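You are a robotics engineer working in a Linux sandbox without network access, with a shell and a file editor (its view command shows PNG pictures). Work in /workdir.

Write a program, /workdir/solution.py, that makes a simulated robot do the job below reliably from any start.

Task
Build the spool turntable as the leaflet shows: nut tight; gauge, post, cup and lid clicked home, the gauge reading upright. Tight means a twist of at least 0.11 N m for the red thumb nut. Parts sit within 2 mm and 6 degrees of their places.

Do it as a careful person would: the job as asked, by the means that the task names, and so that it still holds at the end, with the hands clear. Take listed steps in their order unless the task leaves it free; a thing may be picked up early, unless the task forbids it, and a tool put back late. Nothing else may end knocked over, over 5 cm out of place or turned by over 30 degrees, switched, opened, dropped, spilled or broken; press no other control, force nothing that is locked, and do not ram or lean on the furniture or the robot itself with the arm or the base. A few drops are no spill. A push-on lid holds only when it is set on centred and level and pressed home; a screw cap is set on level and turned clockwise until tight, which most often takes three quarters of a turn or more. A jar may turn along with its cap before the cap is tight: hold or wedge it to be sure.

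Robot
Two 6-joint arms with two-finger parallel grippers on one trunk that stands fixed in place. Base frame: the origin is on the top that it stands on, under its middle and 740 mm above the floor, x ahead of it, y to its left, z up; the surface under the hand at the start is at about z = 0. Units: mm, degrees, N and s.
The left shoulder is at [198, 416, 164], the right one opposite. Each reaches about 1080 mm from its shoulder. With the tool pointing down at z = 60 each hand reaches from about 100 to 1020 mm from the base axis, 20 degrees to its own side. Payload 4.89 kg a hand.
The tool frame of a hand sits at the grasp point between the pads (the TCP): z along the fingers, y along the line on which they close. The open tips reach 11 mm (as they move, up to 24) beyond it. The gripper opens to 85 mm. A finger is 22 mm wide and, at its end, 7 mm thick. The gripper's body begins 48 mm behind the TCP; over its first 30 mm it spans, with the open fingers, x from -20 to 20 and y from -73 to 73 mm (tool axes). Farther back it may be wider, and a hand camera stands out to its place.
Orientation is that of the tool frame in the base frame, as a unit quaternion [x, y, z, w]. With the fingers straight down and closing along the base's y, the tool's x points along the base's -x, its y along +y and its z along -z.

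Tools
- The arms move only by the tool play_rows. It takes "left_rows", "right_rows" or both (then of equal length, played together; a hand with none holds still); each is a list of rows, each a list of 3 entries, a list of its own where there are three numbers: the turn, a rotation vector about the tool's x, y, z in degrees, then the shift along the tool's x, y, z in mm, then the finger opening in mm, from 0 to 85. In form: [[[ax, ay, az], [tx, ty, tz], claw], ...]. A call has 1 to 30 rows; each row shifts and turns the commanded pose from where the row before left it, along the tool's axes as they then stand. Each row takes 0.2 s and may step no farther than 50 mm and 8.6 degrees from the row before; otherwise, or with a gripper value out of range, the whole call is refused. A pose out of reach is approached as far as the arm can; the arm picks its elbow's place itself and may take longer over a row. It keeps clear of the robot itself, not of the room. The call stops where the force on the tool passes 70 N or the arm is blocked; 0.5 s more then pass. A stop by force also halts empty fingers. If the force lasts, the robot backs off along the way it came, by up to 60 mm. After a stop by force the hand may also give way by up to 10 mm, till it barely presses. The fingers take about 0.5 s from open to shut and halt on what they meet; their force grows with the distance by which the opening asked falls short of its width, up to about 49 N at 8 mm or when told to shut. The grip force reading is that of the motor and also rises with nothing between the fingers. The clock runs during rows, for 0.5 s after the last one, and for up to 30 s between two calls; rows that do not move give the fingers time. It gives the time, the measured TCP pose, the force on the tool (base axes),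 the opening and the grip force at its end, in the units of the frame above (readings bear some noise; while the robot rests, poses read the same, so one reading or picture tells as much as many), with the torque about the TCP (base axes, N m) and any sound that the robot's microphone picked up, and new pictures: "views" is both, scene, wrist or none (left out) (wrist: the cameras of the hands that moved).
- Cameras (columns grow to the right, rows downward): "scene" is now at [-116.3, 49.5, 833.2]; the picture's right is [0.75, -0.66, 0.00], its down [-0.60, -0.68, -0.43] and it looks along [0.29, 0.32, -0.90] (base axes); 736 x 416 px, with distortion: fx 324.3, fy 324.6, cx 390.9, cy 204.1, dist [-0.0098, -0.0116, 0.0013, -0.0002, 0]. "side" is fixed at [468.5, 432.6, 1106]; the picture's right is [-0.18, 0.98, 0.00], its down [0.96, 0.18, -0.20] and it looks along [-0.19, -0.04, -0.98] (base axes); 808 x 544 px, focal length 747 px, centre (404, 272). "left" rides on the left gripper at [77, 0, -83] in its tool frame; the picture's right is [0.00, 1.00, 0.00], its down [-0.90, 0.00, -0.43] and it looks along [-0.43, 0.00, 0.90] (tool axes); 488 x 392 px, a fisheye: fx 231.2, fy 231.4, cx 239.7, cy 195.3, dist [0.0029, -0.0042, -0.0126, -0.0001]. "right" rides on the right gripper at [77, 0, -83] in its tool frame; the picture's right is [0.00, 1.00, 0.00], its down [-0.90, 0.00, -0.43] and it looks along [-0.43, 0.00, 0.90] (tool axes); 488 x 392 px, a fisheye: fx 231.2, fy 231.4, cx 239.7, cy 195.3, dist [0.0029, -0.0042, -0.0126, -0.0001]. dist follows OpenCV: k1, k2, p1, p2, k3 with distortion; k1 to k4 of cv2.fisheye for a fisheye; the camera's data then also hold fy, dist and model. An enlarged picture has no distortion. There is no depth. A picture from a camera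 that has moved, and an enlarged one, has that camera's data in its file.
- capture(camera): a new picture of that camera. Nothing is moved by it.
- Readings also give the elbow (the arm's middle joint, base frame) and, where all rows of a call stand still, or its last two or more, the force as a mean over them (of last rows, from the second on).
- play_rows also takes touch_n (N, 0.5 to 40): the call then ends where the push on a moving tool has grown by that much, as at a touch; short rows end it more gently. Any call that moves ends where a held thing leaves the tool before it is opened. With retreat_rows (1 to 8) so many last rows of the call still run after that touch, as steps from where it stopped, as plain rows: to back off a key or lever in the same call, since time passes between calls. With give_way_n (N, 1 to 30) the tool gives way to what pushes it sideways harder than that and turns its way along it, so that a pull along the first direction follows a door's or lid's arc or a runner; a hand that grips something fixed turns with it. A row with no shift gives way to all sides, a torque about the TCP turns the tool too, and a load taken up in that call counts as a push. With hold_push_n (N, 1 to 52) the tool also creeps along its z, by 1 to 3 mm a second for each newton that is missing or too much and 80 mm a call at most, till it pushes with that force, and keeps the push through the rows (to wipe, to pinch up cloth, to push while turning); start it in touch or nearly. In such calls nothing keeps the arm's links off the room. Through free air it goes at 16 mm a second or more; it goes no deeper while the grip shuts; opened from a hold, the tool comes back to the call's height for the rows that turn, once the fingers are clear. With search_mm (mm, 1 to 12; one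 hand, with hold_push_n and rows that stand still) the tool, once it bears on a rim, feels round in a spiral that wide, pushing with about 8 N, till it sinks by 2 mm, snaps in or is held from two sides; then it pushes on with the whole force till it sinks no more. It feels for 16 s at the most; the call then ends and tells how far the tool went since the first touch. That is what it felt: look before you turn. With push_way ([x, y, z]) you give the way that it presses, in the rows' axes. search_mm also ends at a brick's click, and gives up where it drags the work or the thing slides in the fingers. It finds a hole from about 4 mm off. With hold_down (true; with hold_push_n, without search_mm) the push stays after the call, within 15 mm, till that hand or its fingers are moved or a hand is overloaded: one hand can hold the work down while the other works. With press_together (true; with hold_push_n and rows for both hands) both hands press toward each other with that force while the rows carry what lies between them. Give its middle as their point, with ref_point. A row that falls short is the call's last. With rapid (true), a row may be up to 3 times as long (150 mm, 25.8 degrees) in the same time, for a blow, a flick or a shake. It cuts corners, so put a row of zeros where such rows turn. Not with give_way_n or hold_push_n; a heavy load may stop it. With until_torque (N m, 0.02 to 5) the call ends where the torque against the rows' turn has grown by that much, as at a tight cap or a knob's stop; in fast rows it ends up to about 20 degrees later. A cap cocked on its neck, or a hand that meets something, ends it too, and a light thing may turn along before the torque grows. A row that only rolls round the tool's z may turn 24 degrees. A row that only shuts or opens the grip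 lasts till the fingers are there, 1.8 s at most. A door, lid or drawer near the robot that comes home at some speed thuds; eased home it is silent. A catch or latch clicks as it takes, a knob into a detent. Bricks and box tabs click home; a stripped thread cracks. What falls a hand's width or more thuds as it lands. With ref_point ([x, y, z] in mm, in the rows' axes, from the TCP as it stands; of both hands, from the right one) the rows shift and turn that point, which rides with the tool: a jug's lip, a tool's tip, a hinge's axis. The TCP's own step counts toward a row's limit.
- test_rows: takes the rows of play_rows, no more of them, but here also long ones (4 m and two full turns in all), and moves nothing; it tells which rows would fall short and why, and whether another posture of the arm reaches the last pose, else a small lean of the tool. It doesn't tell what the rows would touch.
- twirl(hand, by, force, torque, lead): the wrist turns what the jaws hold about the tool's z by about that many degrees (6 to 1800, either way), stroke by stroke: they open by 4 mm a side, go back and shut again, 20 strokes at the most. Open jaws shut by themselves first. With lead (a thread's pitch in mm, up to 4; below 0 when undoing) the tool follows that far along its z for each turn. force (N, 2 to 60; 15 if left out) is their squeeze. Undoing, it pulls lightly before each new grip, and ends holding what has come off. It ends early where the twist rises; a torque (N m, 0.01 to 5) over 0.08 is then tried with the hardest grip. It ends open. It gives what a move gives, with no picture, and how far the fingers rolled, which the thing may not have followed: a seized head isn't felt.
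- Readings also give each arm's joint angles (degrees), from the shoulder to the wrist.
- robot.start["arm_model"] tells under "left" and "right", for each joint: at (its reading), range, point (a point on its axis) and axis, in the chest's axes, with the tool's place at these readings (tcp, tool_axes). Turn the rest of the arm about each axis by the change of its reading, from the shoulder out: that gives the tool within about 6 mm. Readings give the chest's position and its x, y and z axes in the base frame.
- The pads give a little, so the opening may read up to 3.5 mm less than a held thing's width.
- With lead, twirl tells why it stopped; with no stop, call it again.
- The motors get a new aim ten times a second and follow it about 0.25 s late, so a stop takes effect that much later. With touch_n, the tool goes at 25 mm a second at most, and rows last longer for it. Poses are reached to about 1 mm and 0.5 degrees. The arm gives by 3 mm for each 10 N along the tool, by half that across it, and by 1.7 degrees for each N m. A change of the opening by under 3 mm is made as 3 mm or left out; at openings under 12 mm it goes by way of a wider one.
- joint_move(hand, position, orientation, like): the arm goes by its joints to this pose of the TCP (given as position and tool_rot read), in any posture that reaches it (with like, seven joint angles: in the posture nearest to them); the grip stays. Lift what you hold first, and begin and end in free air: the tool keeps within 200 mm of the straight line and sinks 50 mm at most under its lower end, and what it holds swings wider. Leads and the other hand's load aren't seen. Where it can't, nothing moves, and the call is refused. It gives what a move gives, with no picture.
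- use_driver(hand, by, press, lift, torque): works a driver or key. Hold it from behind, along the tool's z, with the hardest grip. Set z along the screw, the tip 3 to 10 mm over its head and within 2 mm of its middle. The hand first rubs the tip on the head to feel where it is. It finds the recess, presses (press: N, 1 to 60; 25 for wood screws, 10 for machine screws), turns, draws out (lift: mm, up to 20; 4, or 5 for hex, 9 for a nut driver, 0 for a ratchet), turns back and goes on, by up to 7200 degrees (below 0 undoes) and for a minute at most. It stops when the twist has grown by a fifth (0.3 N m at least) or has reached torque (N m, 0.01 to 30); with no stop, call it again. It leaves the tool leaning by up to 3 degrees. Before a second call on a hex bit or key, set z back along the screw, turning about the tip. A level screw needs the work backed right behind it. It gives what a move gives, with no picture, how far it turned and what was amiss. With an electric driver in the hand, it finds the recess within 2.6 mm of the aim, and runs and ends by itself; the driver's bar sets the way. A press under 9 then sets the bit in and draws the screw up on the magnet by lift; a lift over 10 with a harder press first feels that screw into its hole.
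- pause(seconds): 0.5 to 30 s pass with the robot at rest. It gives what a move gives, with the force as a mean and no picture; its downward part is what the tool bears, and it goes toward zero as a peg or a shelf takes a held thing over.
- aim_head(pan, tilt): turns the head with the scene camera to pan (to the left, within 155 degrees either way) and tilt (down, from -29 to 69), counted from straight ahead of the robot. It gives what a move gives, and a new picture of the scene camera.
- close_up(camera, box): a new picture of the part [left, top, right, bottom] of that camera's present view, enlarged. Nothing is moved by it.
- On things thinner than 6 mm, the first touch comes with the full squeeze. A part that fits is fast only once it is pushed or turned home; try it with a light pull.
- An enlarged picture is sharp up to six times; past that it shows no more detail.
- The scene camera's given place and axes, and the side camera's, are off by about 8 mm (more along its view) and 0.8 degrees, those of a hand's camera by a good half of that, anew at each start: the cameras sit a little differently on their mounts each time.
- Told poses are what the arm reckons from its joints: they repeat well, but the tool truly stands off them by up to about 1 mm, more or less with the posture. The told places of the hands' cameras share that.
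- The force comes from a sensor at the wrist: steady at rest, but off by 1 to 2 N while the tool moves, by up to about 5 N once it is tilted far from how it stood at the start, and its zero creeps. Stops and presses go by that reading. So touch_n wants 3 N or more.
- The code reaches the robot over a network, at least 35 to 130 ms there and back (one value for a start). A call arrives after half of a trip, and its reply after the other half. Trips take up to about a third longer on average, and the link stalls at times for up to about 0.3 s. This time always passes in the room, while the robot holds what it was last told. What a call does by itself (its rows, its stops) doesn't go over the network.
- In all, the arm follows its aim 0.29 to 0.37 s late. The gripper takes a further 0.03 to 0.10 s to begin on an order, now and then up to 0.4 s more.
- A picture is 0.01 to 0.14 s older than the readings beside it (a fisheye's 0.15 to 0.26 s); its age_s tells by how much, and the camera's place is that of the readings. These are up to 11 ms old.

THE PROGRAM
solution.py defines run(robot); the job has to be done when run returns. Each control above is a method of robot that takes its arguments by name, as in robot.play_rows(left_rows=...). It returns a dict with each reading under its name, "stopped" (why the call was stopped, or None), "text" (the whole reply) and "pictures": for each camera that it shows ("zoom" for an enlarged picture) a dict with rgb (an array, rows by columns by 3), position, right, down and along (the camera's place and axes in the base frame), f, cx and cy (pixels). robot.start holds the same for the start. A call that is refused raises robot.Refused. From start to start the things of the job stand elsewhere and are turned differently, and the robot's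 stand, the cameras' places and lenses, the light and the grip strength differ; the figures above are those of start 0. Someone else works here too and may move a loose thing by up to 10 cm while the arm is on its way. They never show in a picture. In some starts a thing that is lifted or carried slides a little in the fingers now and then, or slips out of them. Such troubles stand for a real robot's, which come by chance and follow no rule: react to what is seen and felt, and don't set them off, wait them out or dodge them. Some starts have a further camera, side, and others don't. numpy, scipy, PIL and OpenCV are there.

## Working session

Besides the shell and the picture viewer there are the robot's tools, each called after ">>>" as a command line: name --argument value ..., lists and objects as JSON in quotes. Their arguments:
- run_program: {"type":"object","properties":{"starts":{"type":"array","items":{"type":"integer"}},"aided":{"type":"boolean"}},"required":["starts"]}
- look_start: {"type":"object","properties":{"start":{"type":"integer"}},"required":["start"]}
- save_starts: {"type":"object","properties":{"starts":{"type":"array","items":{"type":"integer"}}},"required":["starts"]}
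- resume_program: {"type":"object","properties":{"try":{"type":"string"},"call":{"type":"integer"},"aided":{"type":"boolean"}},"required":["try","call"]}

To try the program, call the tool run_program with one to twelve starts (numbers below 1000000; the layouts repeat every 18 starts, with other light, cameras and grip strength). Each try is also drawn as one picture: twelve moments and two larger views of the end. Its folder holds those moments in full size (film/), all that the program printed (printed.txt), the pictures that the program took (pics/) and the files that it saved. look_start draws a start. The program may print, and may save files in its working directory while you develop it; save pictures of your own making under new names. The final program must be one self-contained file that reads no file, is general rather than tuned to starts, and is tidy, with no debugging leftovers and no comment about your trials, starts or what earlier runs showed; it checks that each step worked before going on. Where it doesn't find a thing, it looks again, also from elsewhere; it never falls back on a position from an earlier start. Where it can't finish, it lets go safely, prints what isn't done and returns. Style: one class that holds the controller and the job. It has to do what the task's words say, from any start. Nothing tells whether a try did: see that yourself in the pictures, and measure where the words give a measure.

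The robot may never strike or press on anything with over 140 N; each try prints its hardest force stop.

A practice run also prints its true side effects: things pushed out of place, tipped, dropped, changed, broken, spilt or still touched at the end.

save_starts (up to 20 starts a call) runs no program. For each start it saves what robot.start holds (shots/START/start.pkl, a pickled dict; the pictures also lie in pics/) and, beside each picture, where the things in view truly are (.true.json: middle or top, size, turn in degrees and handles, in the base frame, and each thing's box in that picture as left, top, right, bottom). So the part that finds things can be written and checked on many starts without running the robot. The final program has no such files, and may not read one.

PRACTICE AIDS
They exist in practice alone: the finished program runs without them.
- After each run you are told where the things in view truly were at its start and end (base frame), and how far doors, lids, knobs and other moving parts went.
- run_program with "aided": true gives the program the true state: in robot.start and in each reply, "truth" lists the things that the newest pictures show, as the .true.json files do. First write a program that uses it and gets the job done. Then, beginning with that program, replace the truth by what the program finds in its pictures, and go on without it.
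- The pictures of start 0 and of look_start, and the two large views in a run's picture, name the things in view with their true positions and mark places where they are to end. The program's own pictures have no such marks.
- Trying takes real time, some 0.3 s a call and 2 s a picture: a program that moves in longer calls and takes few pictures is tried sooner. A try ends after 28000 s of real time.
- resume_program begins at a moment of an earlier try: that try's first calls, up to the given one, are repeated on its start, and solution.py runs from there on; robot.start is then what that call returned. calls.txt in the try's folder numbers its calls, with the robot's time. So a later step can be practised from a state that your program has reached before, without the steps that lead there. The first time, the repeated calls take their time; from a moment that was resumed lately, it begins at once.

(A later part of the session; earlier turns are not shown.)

>>> run_program --starts '[155,156,157,158,159,160,161,162,163]'

```text
start 155: the program ran to its end; ended at 1541 s after 795 calls; force stops 0; side effects: none; picture: runs/062_start155/film.png
truly, at the start (base frame, mm): turntable base middle [251.0, 424.0, 31.0], turned -96.0 degrees; race disc middle [88.0, 546.0, 7.0], turned -103.0 degrees; ball cage middle [170.0, 781.0, 7.0], turned -44.0 degrees; spool platter middle [90.0, 280.0, 10.0], turned -85.0 degrees; sample spool middle [376.0, 106.0, 22.0], turned -82.0 degrees; steel ball middle [284.0, 699.0, 13.0], turned -89.0 degrees; steel ball middle [285.0, 653.0, 13.0], turned -89.0 degrees; steel ball middle [285.0, 607.0, 13.0], turned -89.0 degrees; steel ball middle [330.0, 699.0, 13.0], turned -89.0 degrees; steel ball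 middle [331.0, 653.0, 13.0], turned -89.0 degrees; steel ball middle [331.0, 607.0, 13.0], turned -89.0 degrees; felt plug middle [274.0, 207.0, 9.0], turned -117.0 degrees; desiccant pod middle [197.0, 664.0, 20.0], turned -101.0 degrees; desiccant pod middle [279.0, 785.0, 20.0], turned -105.0 degrees; red thumb nut middle [159.0, 106.0, 7.0], turned -89.0 degrees; wiper post middle [296.0, 272.0, 24.0], turned -107.0 degrees
truly, at the end (base frame, mm): turntable base middle [267.0, 410.0, 31.0], turned -96.0 degrees; race disc middle [270.0, 434.0, 19.0], turned -109.0 degrees; ball cage middle [270.0, 434.0, 22.0], turned -156.0 degrees; spool platter middle [270.0, 435.0, 40.0], turned -170.0 degrees; sample spool middle [270.0, 435.0, 58.0], turned -118.0 degrees; steel ball middle [240.0, 456.0, 23.0], turned -177.0 degrees; steel ball middle [303.0, 449.0, 23.0], turned -134.0 degrees; steel ball middle [267.0, 398.0, 23.0], turned 156.0 degrees; steel ball middle [238.0, 420.0, 23.0], turned -118.0 degrees; steel ball middle [274.0, 471.0, 23.0], turned -85.0 degrees; steel ball middle [300.0, 413.0, 23.0], turned -175.0 degrees; felt plug middle [300.0, 326.0, 72.0], turned -108.0 degrees; desiccant pod middle [227.0, 506.0, 32.0], turned -167.0 degrees; desiccant pod middle [326.0, 495.0, 32.0], turned -126.0 degrees; red thumb nut middle [269.0, 435.0, 58.0], turned -134.0 degrees; wiper post middle [300.0, 326.0, 36.0], turned -85.0 degrees

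start 156: the program ran to its end; ended at 1456 s after 725 calls; force stops 0; side effects: none; picture: runs/062_start156/film.png
truly, at the start (base frame, mm): turntable base middle [249.0, 432.0, 31.0], turned -69.0 degrees; race disc middle [156.0, 640.0, 7.0], turned -72.0 degrees; ball cage middle [146.0, 778.0, 7.0], turned -101.0 degrees; spool platter middle [97.0, 222.0, 10.0], turned -86.0 degrees; sample spool middle [367.0, 107.0, 22.0], turned -79.0 degrees; steel ball middle [272.0, 717.0, 13.0], turned -90.0 degrees; steel ball middle [271.0, 671.0, 13.0], turned -90.0 degrees; steel ball middle [271.0, 625.0, 13.0], turned -90.0 degrees; steel ball middle [318.0, 717.0, 13.0], turned -90.0 degrees; steel ball middle [317.0, 671.0, 13.0], turned -90.0 degrees; steel ball middle [317.0, 625.0, 13.0], turned -90.0 degrees; felt plug middle [265.0, 197.0, 9.0], turned -112.0 degrees; desiccant pod middle [258.0, 818.0, 20.0], turned -85.0 degrees; desiccant pod middle [386.0, 763.0, 20.0], turned -67.0 degrees; red thumb nut middle [86.0, 120.0, 7.0], turned -102.0 degrees; wiper post middle [234.0, 272.0, 24.0], turned -85.0 degrees
truly, at the end (base frame, mm): turntable base middle [285.0, 415.0, 31.0], turned -72.0 degrees; race disc middle [278.0, 439.0, 19.0], turned -158.0 degrees; ball cage middle [278.0, 439.0, 22.0], turned 169.0 degrees; spool platter middle [278.0, 439.0, 40.0], turned -173.0 degrees; sample spool middle [277.0, 438.0, 58.0], turned -122.0 degrees; steel ball middle [242.0, 446.0, 23.0], turned -164.0 degrees; steel ball middle [302.0, 466.0, 23.0], turned -118.0 degrees; steel ball middle [289.0, 404.0, 23.0], turned 149.0 degrees; steel ball middle [255.0, 411.0, 23.0], turned -126.0 degrees; steel ball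 middle [266.0, 473.0, 23.0], turned -72.0 degrees; steel ball middle [313.0, 432.0, 23.0], turned -161.0 degrees; felt plug middle [349.0, 352.0, 72.0], turned -109.0 degrees; desiccant pod middle [305.0, 517.0, 32.0], turned -98.0 degrees; desiccant pod middle [210.0, 487.0, 32.0], turned -171.0 degrees; red thumb nut middle [278.0, 439.0, 58.0], turned 131.0 degrees; wiper post middle [349.0, 351.0, 36.0], turned -83.0 degrees

start 157: the program ran to its end; ended at 1293 s after 630 calls; force stops 0; side effects: none; picture: runs/062_start157/film.png
truly, at the start (base frame, mm): turntable base middle [366.0, 432.0, 31.0], turned -96.0 degrees; race disc middle [245.0, 628.0, 7.0], turned -90.0 degrees; ball cage middle [221.0, 777.0, 7.0], turned -110.0 degrees; spool platter middle [175.0, 286.0, 10.0], turned -99.0 degrees; sample spool middle [531.0, 105.0, 22.0], turned -103.0 degrees; steel ball middle [375.0, 706.0, 13.0], turned -82.0 degrees; steel ball middle [381.0, 660.0, 13.0], turned -82.0 degrees; steel ball middle [388.0, 614.0, 13.0], turned -82.0 degrees; steel ball middle [421.0, 712.0, 13.0], turned -82.0 degrees; steel ball middle [427.0, 666.0, 13.0], turned -82.0 degrees; steel ball middle [433.0, 621.0, 13.0], turned -82.0 degrees; felt plug middle [393.0, 282.0, 9.0], turned -122.0 degrees; desiccant pod middle [372.0, 777.0, 20.0], turned -108.0 degrees; desiccant pod middle [546.0, 712.0, 20.0], turned -70.0 degrees; red thumb nut middle [375.0, 191.0, 7.0], turned -101.0 degrees; wiper post middle [405.0, 230.0, 24.0], turned -75.0 degrees
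truly, at the end (base frame, mm): turntable base middle [322.0, 410.0, 31.0], turned -94.0 degrees; race disc middle [324.0, 435.0, 19.0], turned -124.0 degrees; ball cage middle [324.0, 435.0, 22.0], turned -154.0 degrees; spool platter middle [324.0, 434.0, 40.0], turned 167.0 degrees; sample spool middle [324.0, 434.0, 58.0], turned -137.0 degrees; steel ball middle [294.0, 455.0, 23.0], turned -170.0 degrees; steel ball middle [357.0, 450.0, 23.0], turned -108.0 degrees; steel ball middle [322.0, 400.0, 23.0], turned -50.0 degrees; steel ball middle [291.0, 418.0, 23.0], turned -125.0 degrees; steel ball middle [327.0, 472.0, 23.0], turned 145.0 degrees; steel ball middle [354.0, 414.0, 23.0], turned 9.0 degrees; felt plug middle [358.0, 327.0, 72.0], turned -171.0 degrees; desiccant pod middle [378.0, 497.0, 32.0], turned -128.0 degrees; desiccant pod middle [279.0, 504.0, 32.0], turned -90.0 degrees; red thumb nut middle [323.0, 435.0, 58.0], turned -165.0 degrees; wiper post middle [358.0, 327.0, 36.0], turned -63.0 degrees

start 158: the program ran to its end; ended at 1381 s after 677 calls; force stops 0; side effects: none; picture: runs/062_start158/film.png
truly, at the start (base frame, mm): turntable base middle [242.0, 417.0, 31.0], turned -90.0 degrees; race disc middle [85.0, 593.0, 7.0], turned -79.0 degrees; ball cage middle [129.0, 770.0, 7.0], turned -74.0 degrees; spool platter middle [80.0, 228.0, 10.0], turned -100.0 degrees; sample spool middle [363.0, 102.0, 22.0], turned -107.0 degrees; steel ball middle [296.0, 699.0, 13.0], turned -95.0 degrees; steel ball middle [292.0, 653.0, 13.0], turned -95.0 degrees; steel ball middle [288.0, 607.0, 13.0], turned -95.0 degrees; steel ball middle [342.0, 695.0, 13.0], turned -95.0 degrees; steel ball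 middle [338.0, 649.0, 13.0], turned -95.0 degrees; steel ball middle [334.0, 603.0, 13.0], turned -95.0 degrees; felt plug middle [223.0, 165.0, 9.0], turned -85.0 degrees; desiccant pod middle [250.0, 814.0, 20.0], turned -106.0 degrees; desiccant pod middle [220.0, 694.0, 20.0], turned -94.0 degrees; red thumb nut middle [191.0, 81.0, 7.0], turned -66.0 degrees; wiper post middle [226.0, 243.0, 24.0], turned -122.0 degrees
truly, at the end (base frame, mm): turntable base middle [263.0, 410.0, 31.0], turned -92.0 degrees; race disc middle [264.0, 435.0, 19.0], turned -157.0 degrees; ball cage middle [265.0, 435.0, 22.0], turned -152.0 degrees; spool platter middle [264.0, 434.0, 40.0], turned 168.0 degrees; sample spool middle [263.0, 434.0, 58.0], turned -140.0 degrees; steel ball middle [234.0, 454.0, 23.0], turned 159.0 degrees; steel ball middle [298.0, 451.0, 23.0], turned -139.0 degrees; steel ball middle [264.0, 398.0, 23.0], turned 148.0 degrees; steel ball middle [233.0, 417.0, 23.0], turned -124.0 degrees; steel ball middle [267.0, 470.0, 23.0], turned -97.0 degrees; steel ball middle [297.0, 415.0, 23.0], turned -168.0 degrees; felt plug middle [301.0, 328.0, 72.0], turned -88.0 degrees; desiccant pod middle [316.0, 499.0, 32.0], turned -123.0 degrees; desiccant pod middle [217.0, 503.0, 32.0], turned 173.0 degrees; red thumb nut middle [264.0, 435.0, 58.0], turned -106.0 degrees; wiper post middle [302.0, 328.0, 36.0], turned -125.0 degrees

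start 159: the program ran to its end; ended at 1307 s after 664 calls; force stops 0; side effects: none; picture: runs/062_start159/film.png
truly, at the start (base frame, mm): turntable base middle [295.0, 429.0, 31.0], turned -103.0 degrees; race disc middle [218.0, 659.0, 7.0], turned -98.0 degrees; ball cage middle [245.0, 808.0, 7.0], turned -53.0 degrees; spool platter middle [287.0, 227.0, 10.0], turned -83.0 degrees; sample spool middle [430.0, 108.0, 22.0], turned -107.0 degrees; steel ball middle [381.0, 702.0, 13.0], turned -79.0 degrees; steel ball middle [390.0, 656.0, 13.0], turned -79.0 degrees; steel ball middle [399.0, 611.0, 13.0], turned -79.0 degrees; steel ball middle [426.0, 710.0, 13.0], turned -79.0 degrees; steel ball middle [435.0, 665.0, 13.0], turned -79.0 degrees; steel ball middle [444.0, 620.0, 13.0], turned -79.0 degrees; felt plug middle [424.0, 200.0, 9.0], turned -80.0 degrees; desiccant pod middle [390.0, 802.0, 20.0], turned -78.0 degrees; desiccant pod middle [456.0, 817.0, 20.0], turned -73.0 degrees; red thumb nut middle [161.0, 268.0, 7.0], turned -55.0 degrees; wiper post middle [434.0, 370.0, 24.0], turned -116.0 degrees
truly, at the end (base frame, mm): turntable base middle [296.0, 416.0, 31.0], turned -103.0 degrees; race disc middle [302.0, 441.0, 19.0], turned -141.0 degrees; ball cage middle [303.0, 441.0, 22.0], turned -103.0 degrees; spool platter middle [302.0, 440.0, 40.0], turned -171.0 degrees; sample spool middle [302.0, 440.0, 58.0], turned -152.0 degrees; steel ball middle [276.0, 465.0, 23.0], turned -170.0 degrees; steel ball middle [337.0, 451.0, 23.0], turned -108.0 degrees; steel ball middle [295.0, 405.0, 23.0], turned -50.0 degrees; steel ball middle [269.0, 430.0, 23.0], turned -139.0 degrees; steel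 ball middle [311.0, 476.0, 23.0], turned 146.0 degrees; steel ball middle [329.0, 416.0, 23.0], turned 11.0 degrees; felt plug middle [319.0, 329.0, 72.0], turned -62.0 degrees; desiccant pod middle [269.0, 516.0, 32.0], turned -77.0 degrees; desiccant pod middle [366.0, 494.0, 32.0], turned -86.0 degrees; red thumb nut middle [302.0, 440.0, 58.0], turned -137.0 degrees; wiper post middle [319.0, 329.0, 36.0], turned -114.0 degrees

start 160: the program ran to its end; ended at 1571 s after 761 calls; force stops 0; side effects: none; picture: runs/062_start160/film.png
truly, at the start (base frame, mm): turntable base middle [243.0, 418.0, 31.0], turned -82.0 degrees; race disc middle [66.0, 595.0, 7.0], turned -121.0 degrees; ball cage middle [88.0, 755.0, 7.0], turned -80.0 degrees; spool platter middle [183.0, 224.0, 10.0], turned -94.0 degrees; sample spool middle [419.0, 111.0, 22.0], turned -90.0 degrees; steel ball middle [289.0, 691.0, 13.0], turned -74.0 degrees; steel ball middle [302.0, 647.0, 13.0], turned -74.0 degrees; steel ball middle [315.0, 603.0, 13.0], turned -74.0 degrees; steel ball middle [334.0, 704.0, 13.0], turned -74.0 degrees; steel ball middle [346.0, 660.0, 13.0], turned -74.0 degrees; steel ball middle [359.0, 616.0, 13.0], turned -74.0 degrees; felt plug middle [302.0, 189.0, 9.0], turned -57.0 degrees; desiccant pod middle [288.0, 798.0, 20.0], turned -110.0 degrees; desiccant pod middle [467.0, 688.0, 20.0], turned -115.0 degrees; red thumb nut middle [3.0, 174.0, 7.0], turned -71.0 degrees; wiper post middle [316.0, 259.0, 24.0], turned -60.0 degrees
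truly, at the end (base frame, mm): turntable base middle [271.0, 411.0, 31.0], turned -85.0 degrees; race disc middle [270.0, 437.0, 19.0], turned -161.0 degrees; ball cage middle [270.0, 437.0, 22.0], turned 155.0 degrees; spool platter middle [269.0, 436.0, 40.0], turned -179.0 degrees; sample spool middle [269.0, 435.0, 58.0], turned -130.0 degrees; steel ball middle [237.0, 452.0, 23.0], turned -162.0 degrees; steel ball middle [299.0, 458.0, 23.0], turned -102.0 degrees; steel ball middle [272.0, 401.0, 23.0], turned 169.0 degrees; steel ball middle [241.0, 416.0, 23.0], turned -114.0 degrees; steel ball middle [266.0, 474.0, 23.0], turned -54.0 degrees; steel ball middle [302.0, 422.0, 23.0], turned -147.0 degrees; felt plug middle [320.0, 335.0, 72.0], turned -53.0 degrees; desiccant pod middle [313.0, 506.0, 32.0], turned -136.0 degrees; desiccant pod middle [214.0, 497.0, 32.0], turned -155.0 degrees; red thumb nut middle [269.0, 436.0, 58.0], turned -148.0 degrees; wiper post middle [320.0, 335.0, 36.0], turned -56.0 degrees

start 161: the program ran to its end; ended at 1355 s after 676 calls; force stops 0; side effects: none; picture: runs/062_start161/film.png
truly, at the start (base frame, mm): turntable base middle [311.0, 438.0, 31.0], turned -102.0 degrees; race disc middle [275.0, 630.0, 7.0], turned -90.0 degrees; ball cage middle [139.0, 654.0, 7.0], turned -72.0 degrees; spool platter middle [291.0, 222.0, 10.0], turned -85.0 degrees; sample spool middle [520.0, 126.0, 22.0], turned -93.0 degrees; steel ball middle [372.0, 716.0, 13.0], turned -86.0 degrees; steel ball middle [375.0, 670.0, 13.0], turned -86.0 degrees; steel ball middle [378.0, 624.0, 13.0], turned -86.0 degrees; steel ball middle [417.0, 719.0, 13.0], turned -86.0 degrees; steel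 ball middle [421.0, 673.0, 13.0], turned -86.0 degrees; steel ball middle [424.0, 627.0, 13.0], turned -86.0 degrees; felt plug middle [466.0, 257.0, 9.0], turned -108.0 degrees; desiccant pod middle [273.0, 727.0, 20.0], turned -119.0 degrees; desiccant pod middle [326.0, 839.0, 20.0], turned -118.0 degrees; red thumb nut middle [229.0, 131.0, 7.0], turned -62.0 degrees; wiper post middle [432.0, 365.0, 24.0], turned -75.0 degrees
truly, at the end (base frame, mm): turntable base middle [303.0, 416.0, 31.0], turned -101.0 degrees; race disc middle [308.0, 440.0, 19.0], turned -132.0 degrees; ball cage middle [308.0, 440.0, 22.0], turned -162.0 degrees; spool platter middle [308.0, 440.0, 40.0], turned -171.0 degrees; sample spool middle [308.0, 440.0, 58.0], turned -119.0 degrees; steel ball middle [281.0, 464.0, 23.0], turned -176.0 degrees; steel ball middle [342.0, 452.0, 23.0], turned -117.0 degrees; steel ball middle [301.0, 404.0, 23.0], turned -71.0 degrees; steel ball middle [272.0, 428.0, 23.0], turned -114.0 degrees; steel ball middle [315.0, 476.0, 23.0], turned -68.0 degrees; steel ball middle [335.0, 417.0, 23.0], turned 3.0 degrees; felt plug middle [328.0, 329.0, 72.0], turned -89.0 degrees; desiccant pod middle [272.0, 515.0, 32.0], turned -129.0 degrees; desiccant pod middle [370.0, 495.0, 32.0], turned -159.0 degrees; red thumb nut middle [308.0, 440.0, 58.0], turned -143.0 degrees; wiper post middle [328.0, 329.0, 36.0], turned -72.0 degrees

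start 162: the program ran to its end; ended at 1459 s after 743 calls; force stops 0; side effects: none; picture: runs/062_start162/film.png
truly, at the start (base frame, mm): turntable base middle [312.0, 419.0, 31.0], turned -98.0 degrees; race disc middle [270.0, 618.0, 7.0], turned -88.0 degrees; ball cage middle [221.0, 767.0, 7.0], turned -84.0 degrees; spool platter middle [191.0, 222.0, 10.0], turned -85.0 degrees; sample spool middle [484.0, 95.0, 22.0], turned -75.0 degrees; steel ball middle [375.0, 704.0, 13.0], turned -79.0 degrees; steel ball middle [384.0, 658.0, 13.0], turned -79.0 degrees; steel ball middle [393.0, 613.0, 13.0], turned -79.0 degrees; steel ball middle [421.0, 712.0, 13.0], turned -79.0 degrees; steel ball middle [429.0, 667.0, 13.0], turned -79.0 degrees; steel ball middle [438.0, 622.0, 13.0], turned -79.0 degrees; felt plug middle [382.0, 150.0, 9.0], turned -109.0 degrees; desiccant pod middle [310.0, 719.0, 20.0], turned -82.0 degrees; desiccant pod middle [458.0, 822.0, 20.0], turned -83.0 degrees; red thumb nut middle [280.0, 80.0, 7.0], turned -100.0 degrees; wiper post middle [379.0, 221.0, 24.0], turned -108.0 degrees
truly, at the end (base frame, mm): turntable base middle [312.0, 414.0, 31.0], turned -98.0 degrees; race disc middle [316.0, 439.0, 19.0], turned -125.0 degrees; ball cage middle [316.0, 439.0, 22.0], turned 143.0 degrees; spool platter middle [316.0, 439.0, 40.0], turned -169.0 degrees; sample spool middle [316.0, 439.0, 58.0], turned -113.0 degrees; steel ball middle [320.0, 475.0, 23.0], turned 131.0 degrees; steel ball middle [287.0, 460.0, 23.0], turned 167.0 degrees; steel ball middle [311.0, 403.0, 23.0], turned -46.0 degrees; steel ball middle [283.0, 425.0, 23.0], turned -122.0 degrees; steel ball middle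 [349.0, 453.0, 23.0], turned -92.0 degrees; steel ball middle [344.0, 417.0, 23.0], turned 12.0 degrees; felt plug middle [342.0, 329.0, 72.0], turned -87.0 degrees; desiccant pod middle [275.0, 511.0, 32.0], turned -104.0 degrees; desiccant pod middle [374.0, 497.0, 32.0], turned -107.0 degrees; red thumb nut middle [315.0, 439.0, 58.0], turned -162.0 degrees; wiper post middle [342.0, 329.0, 36.0], turned -101.0 degrees

start 163: the program ran to its end; ended at 1268 s after 631 calls; force stops 0; side effects: none; picture: runs/062_start163/film.png
truly, at the start (base frame, mm): turntable base middle [257.0, 436.0, 31.0], turned -102.0 degrees; race disc middle [188.0, 628.0, 7.0], turned -89.0 degrees; ball cage middle [172.0, 758.0, 7.0], turned -71.0 degrees; spool platter middle [143.0, 231.0, 10.0], turned -92.0 degrees; sample spool middle [463.0, 147.0, 22.0], turned -107.0 degrees; steel ball middle [282.0, 712.0, 13.0], turned -92.0 degrees; steel ball middle [280.0, 666.0, 13.0], turned -92.0 degrees; steel ball middle [278.0, 620.0, 13.0], turned -92.0 degrees; steel ball middle [328.0, 710.0, 13.0], turned -92.0 degrees; steel ball middle [326.0, 664.0, 13.0], turned -92.0 degrees; steel ball middle [324.0, 618.0, 13.0], turned -92.0 degrees; felt plug middle [357.0, 238.0, 9.0], turned -76.0 degrees; desiccant pod middle [281.0, 774.0, 20.0], turned -85.0 degrees; desiccant pod middle [454.0, 779.0, 20.0], turned -120.0 degrees; red thumb nut middle [73.0, 134.0, 7.0], turned -69.0 degrees; wiper post middle [305.0, 271.0, 24.0], turned -79.0 degrees
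truly, at the end (base frame, mm): turntable base middle [272.0, 412.0, 31.0], turned -102.0 degrees; race disc middle [277.0, 436.0, 19.0], turned -161.0 degrees; ball cage middle [276.0, 436.0, 22.0], turned -162.0 degrees; spool platter middle [277.0, 437.0, 40.0], turned -179.0 degrees; sample spool middle [276.0, 436.0, 58.0], turned -149.0 degrees; steel ball middle [249.0, 462.0, 23.0], turned 162.0 degrees; steel ball middle [311.0, 448.0, 23.0], turned -147.0 degrees; steel ball middle [269.0, 400.0, 23.0], turned -118.0 degrees; steel ball middle [242.0, 425.0, 23.0], turned -136.0 degrees; steel ball middle [283.0, 474.0, 23.0], turned -76.0 degrees; steel ball middle [303.0, 412.0, 23.0], turned -16.0 degrees; felt plug middle [296.0, 325.0, 72.0], turned -73.0 degrees; desiccant pod middle [242.0, 512.0, 32.0], turned -124.0 degrees; desiccant pod middle [340.0, 491.0, 32.0], turned 2.0 degrees; red thumb nut middle [277.0, 437.0, 58.0], turned -111.0 degrees; wiper post middle [296.0, 325.0, 36.0], turned -106.0 degrees
```

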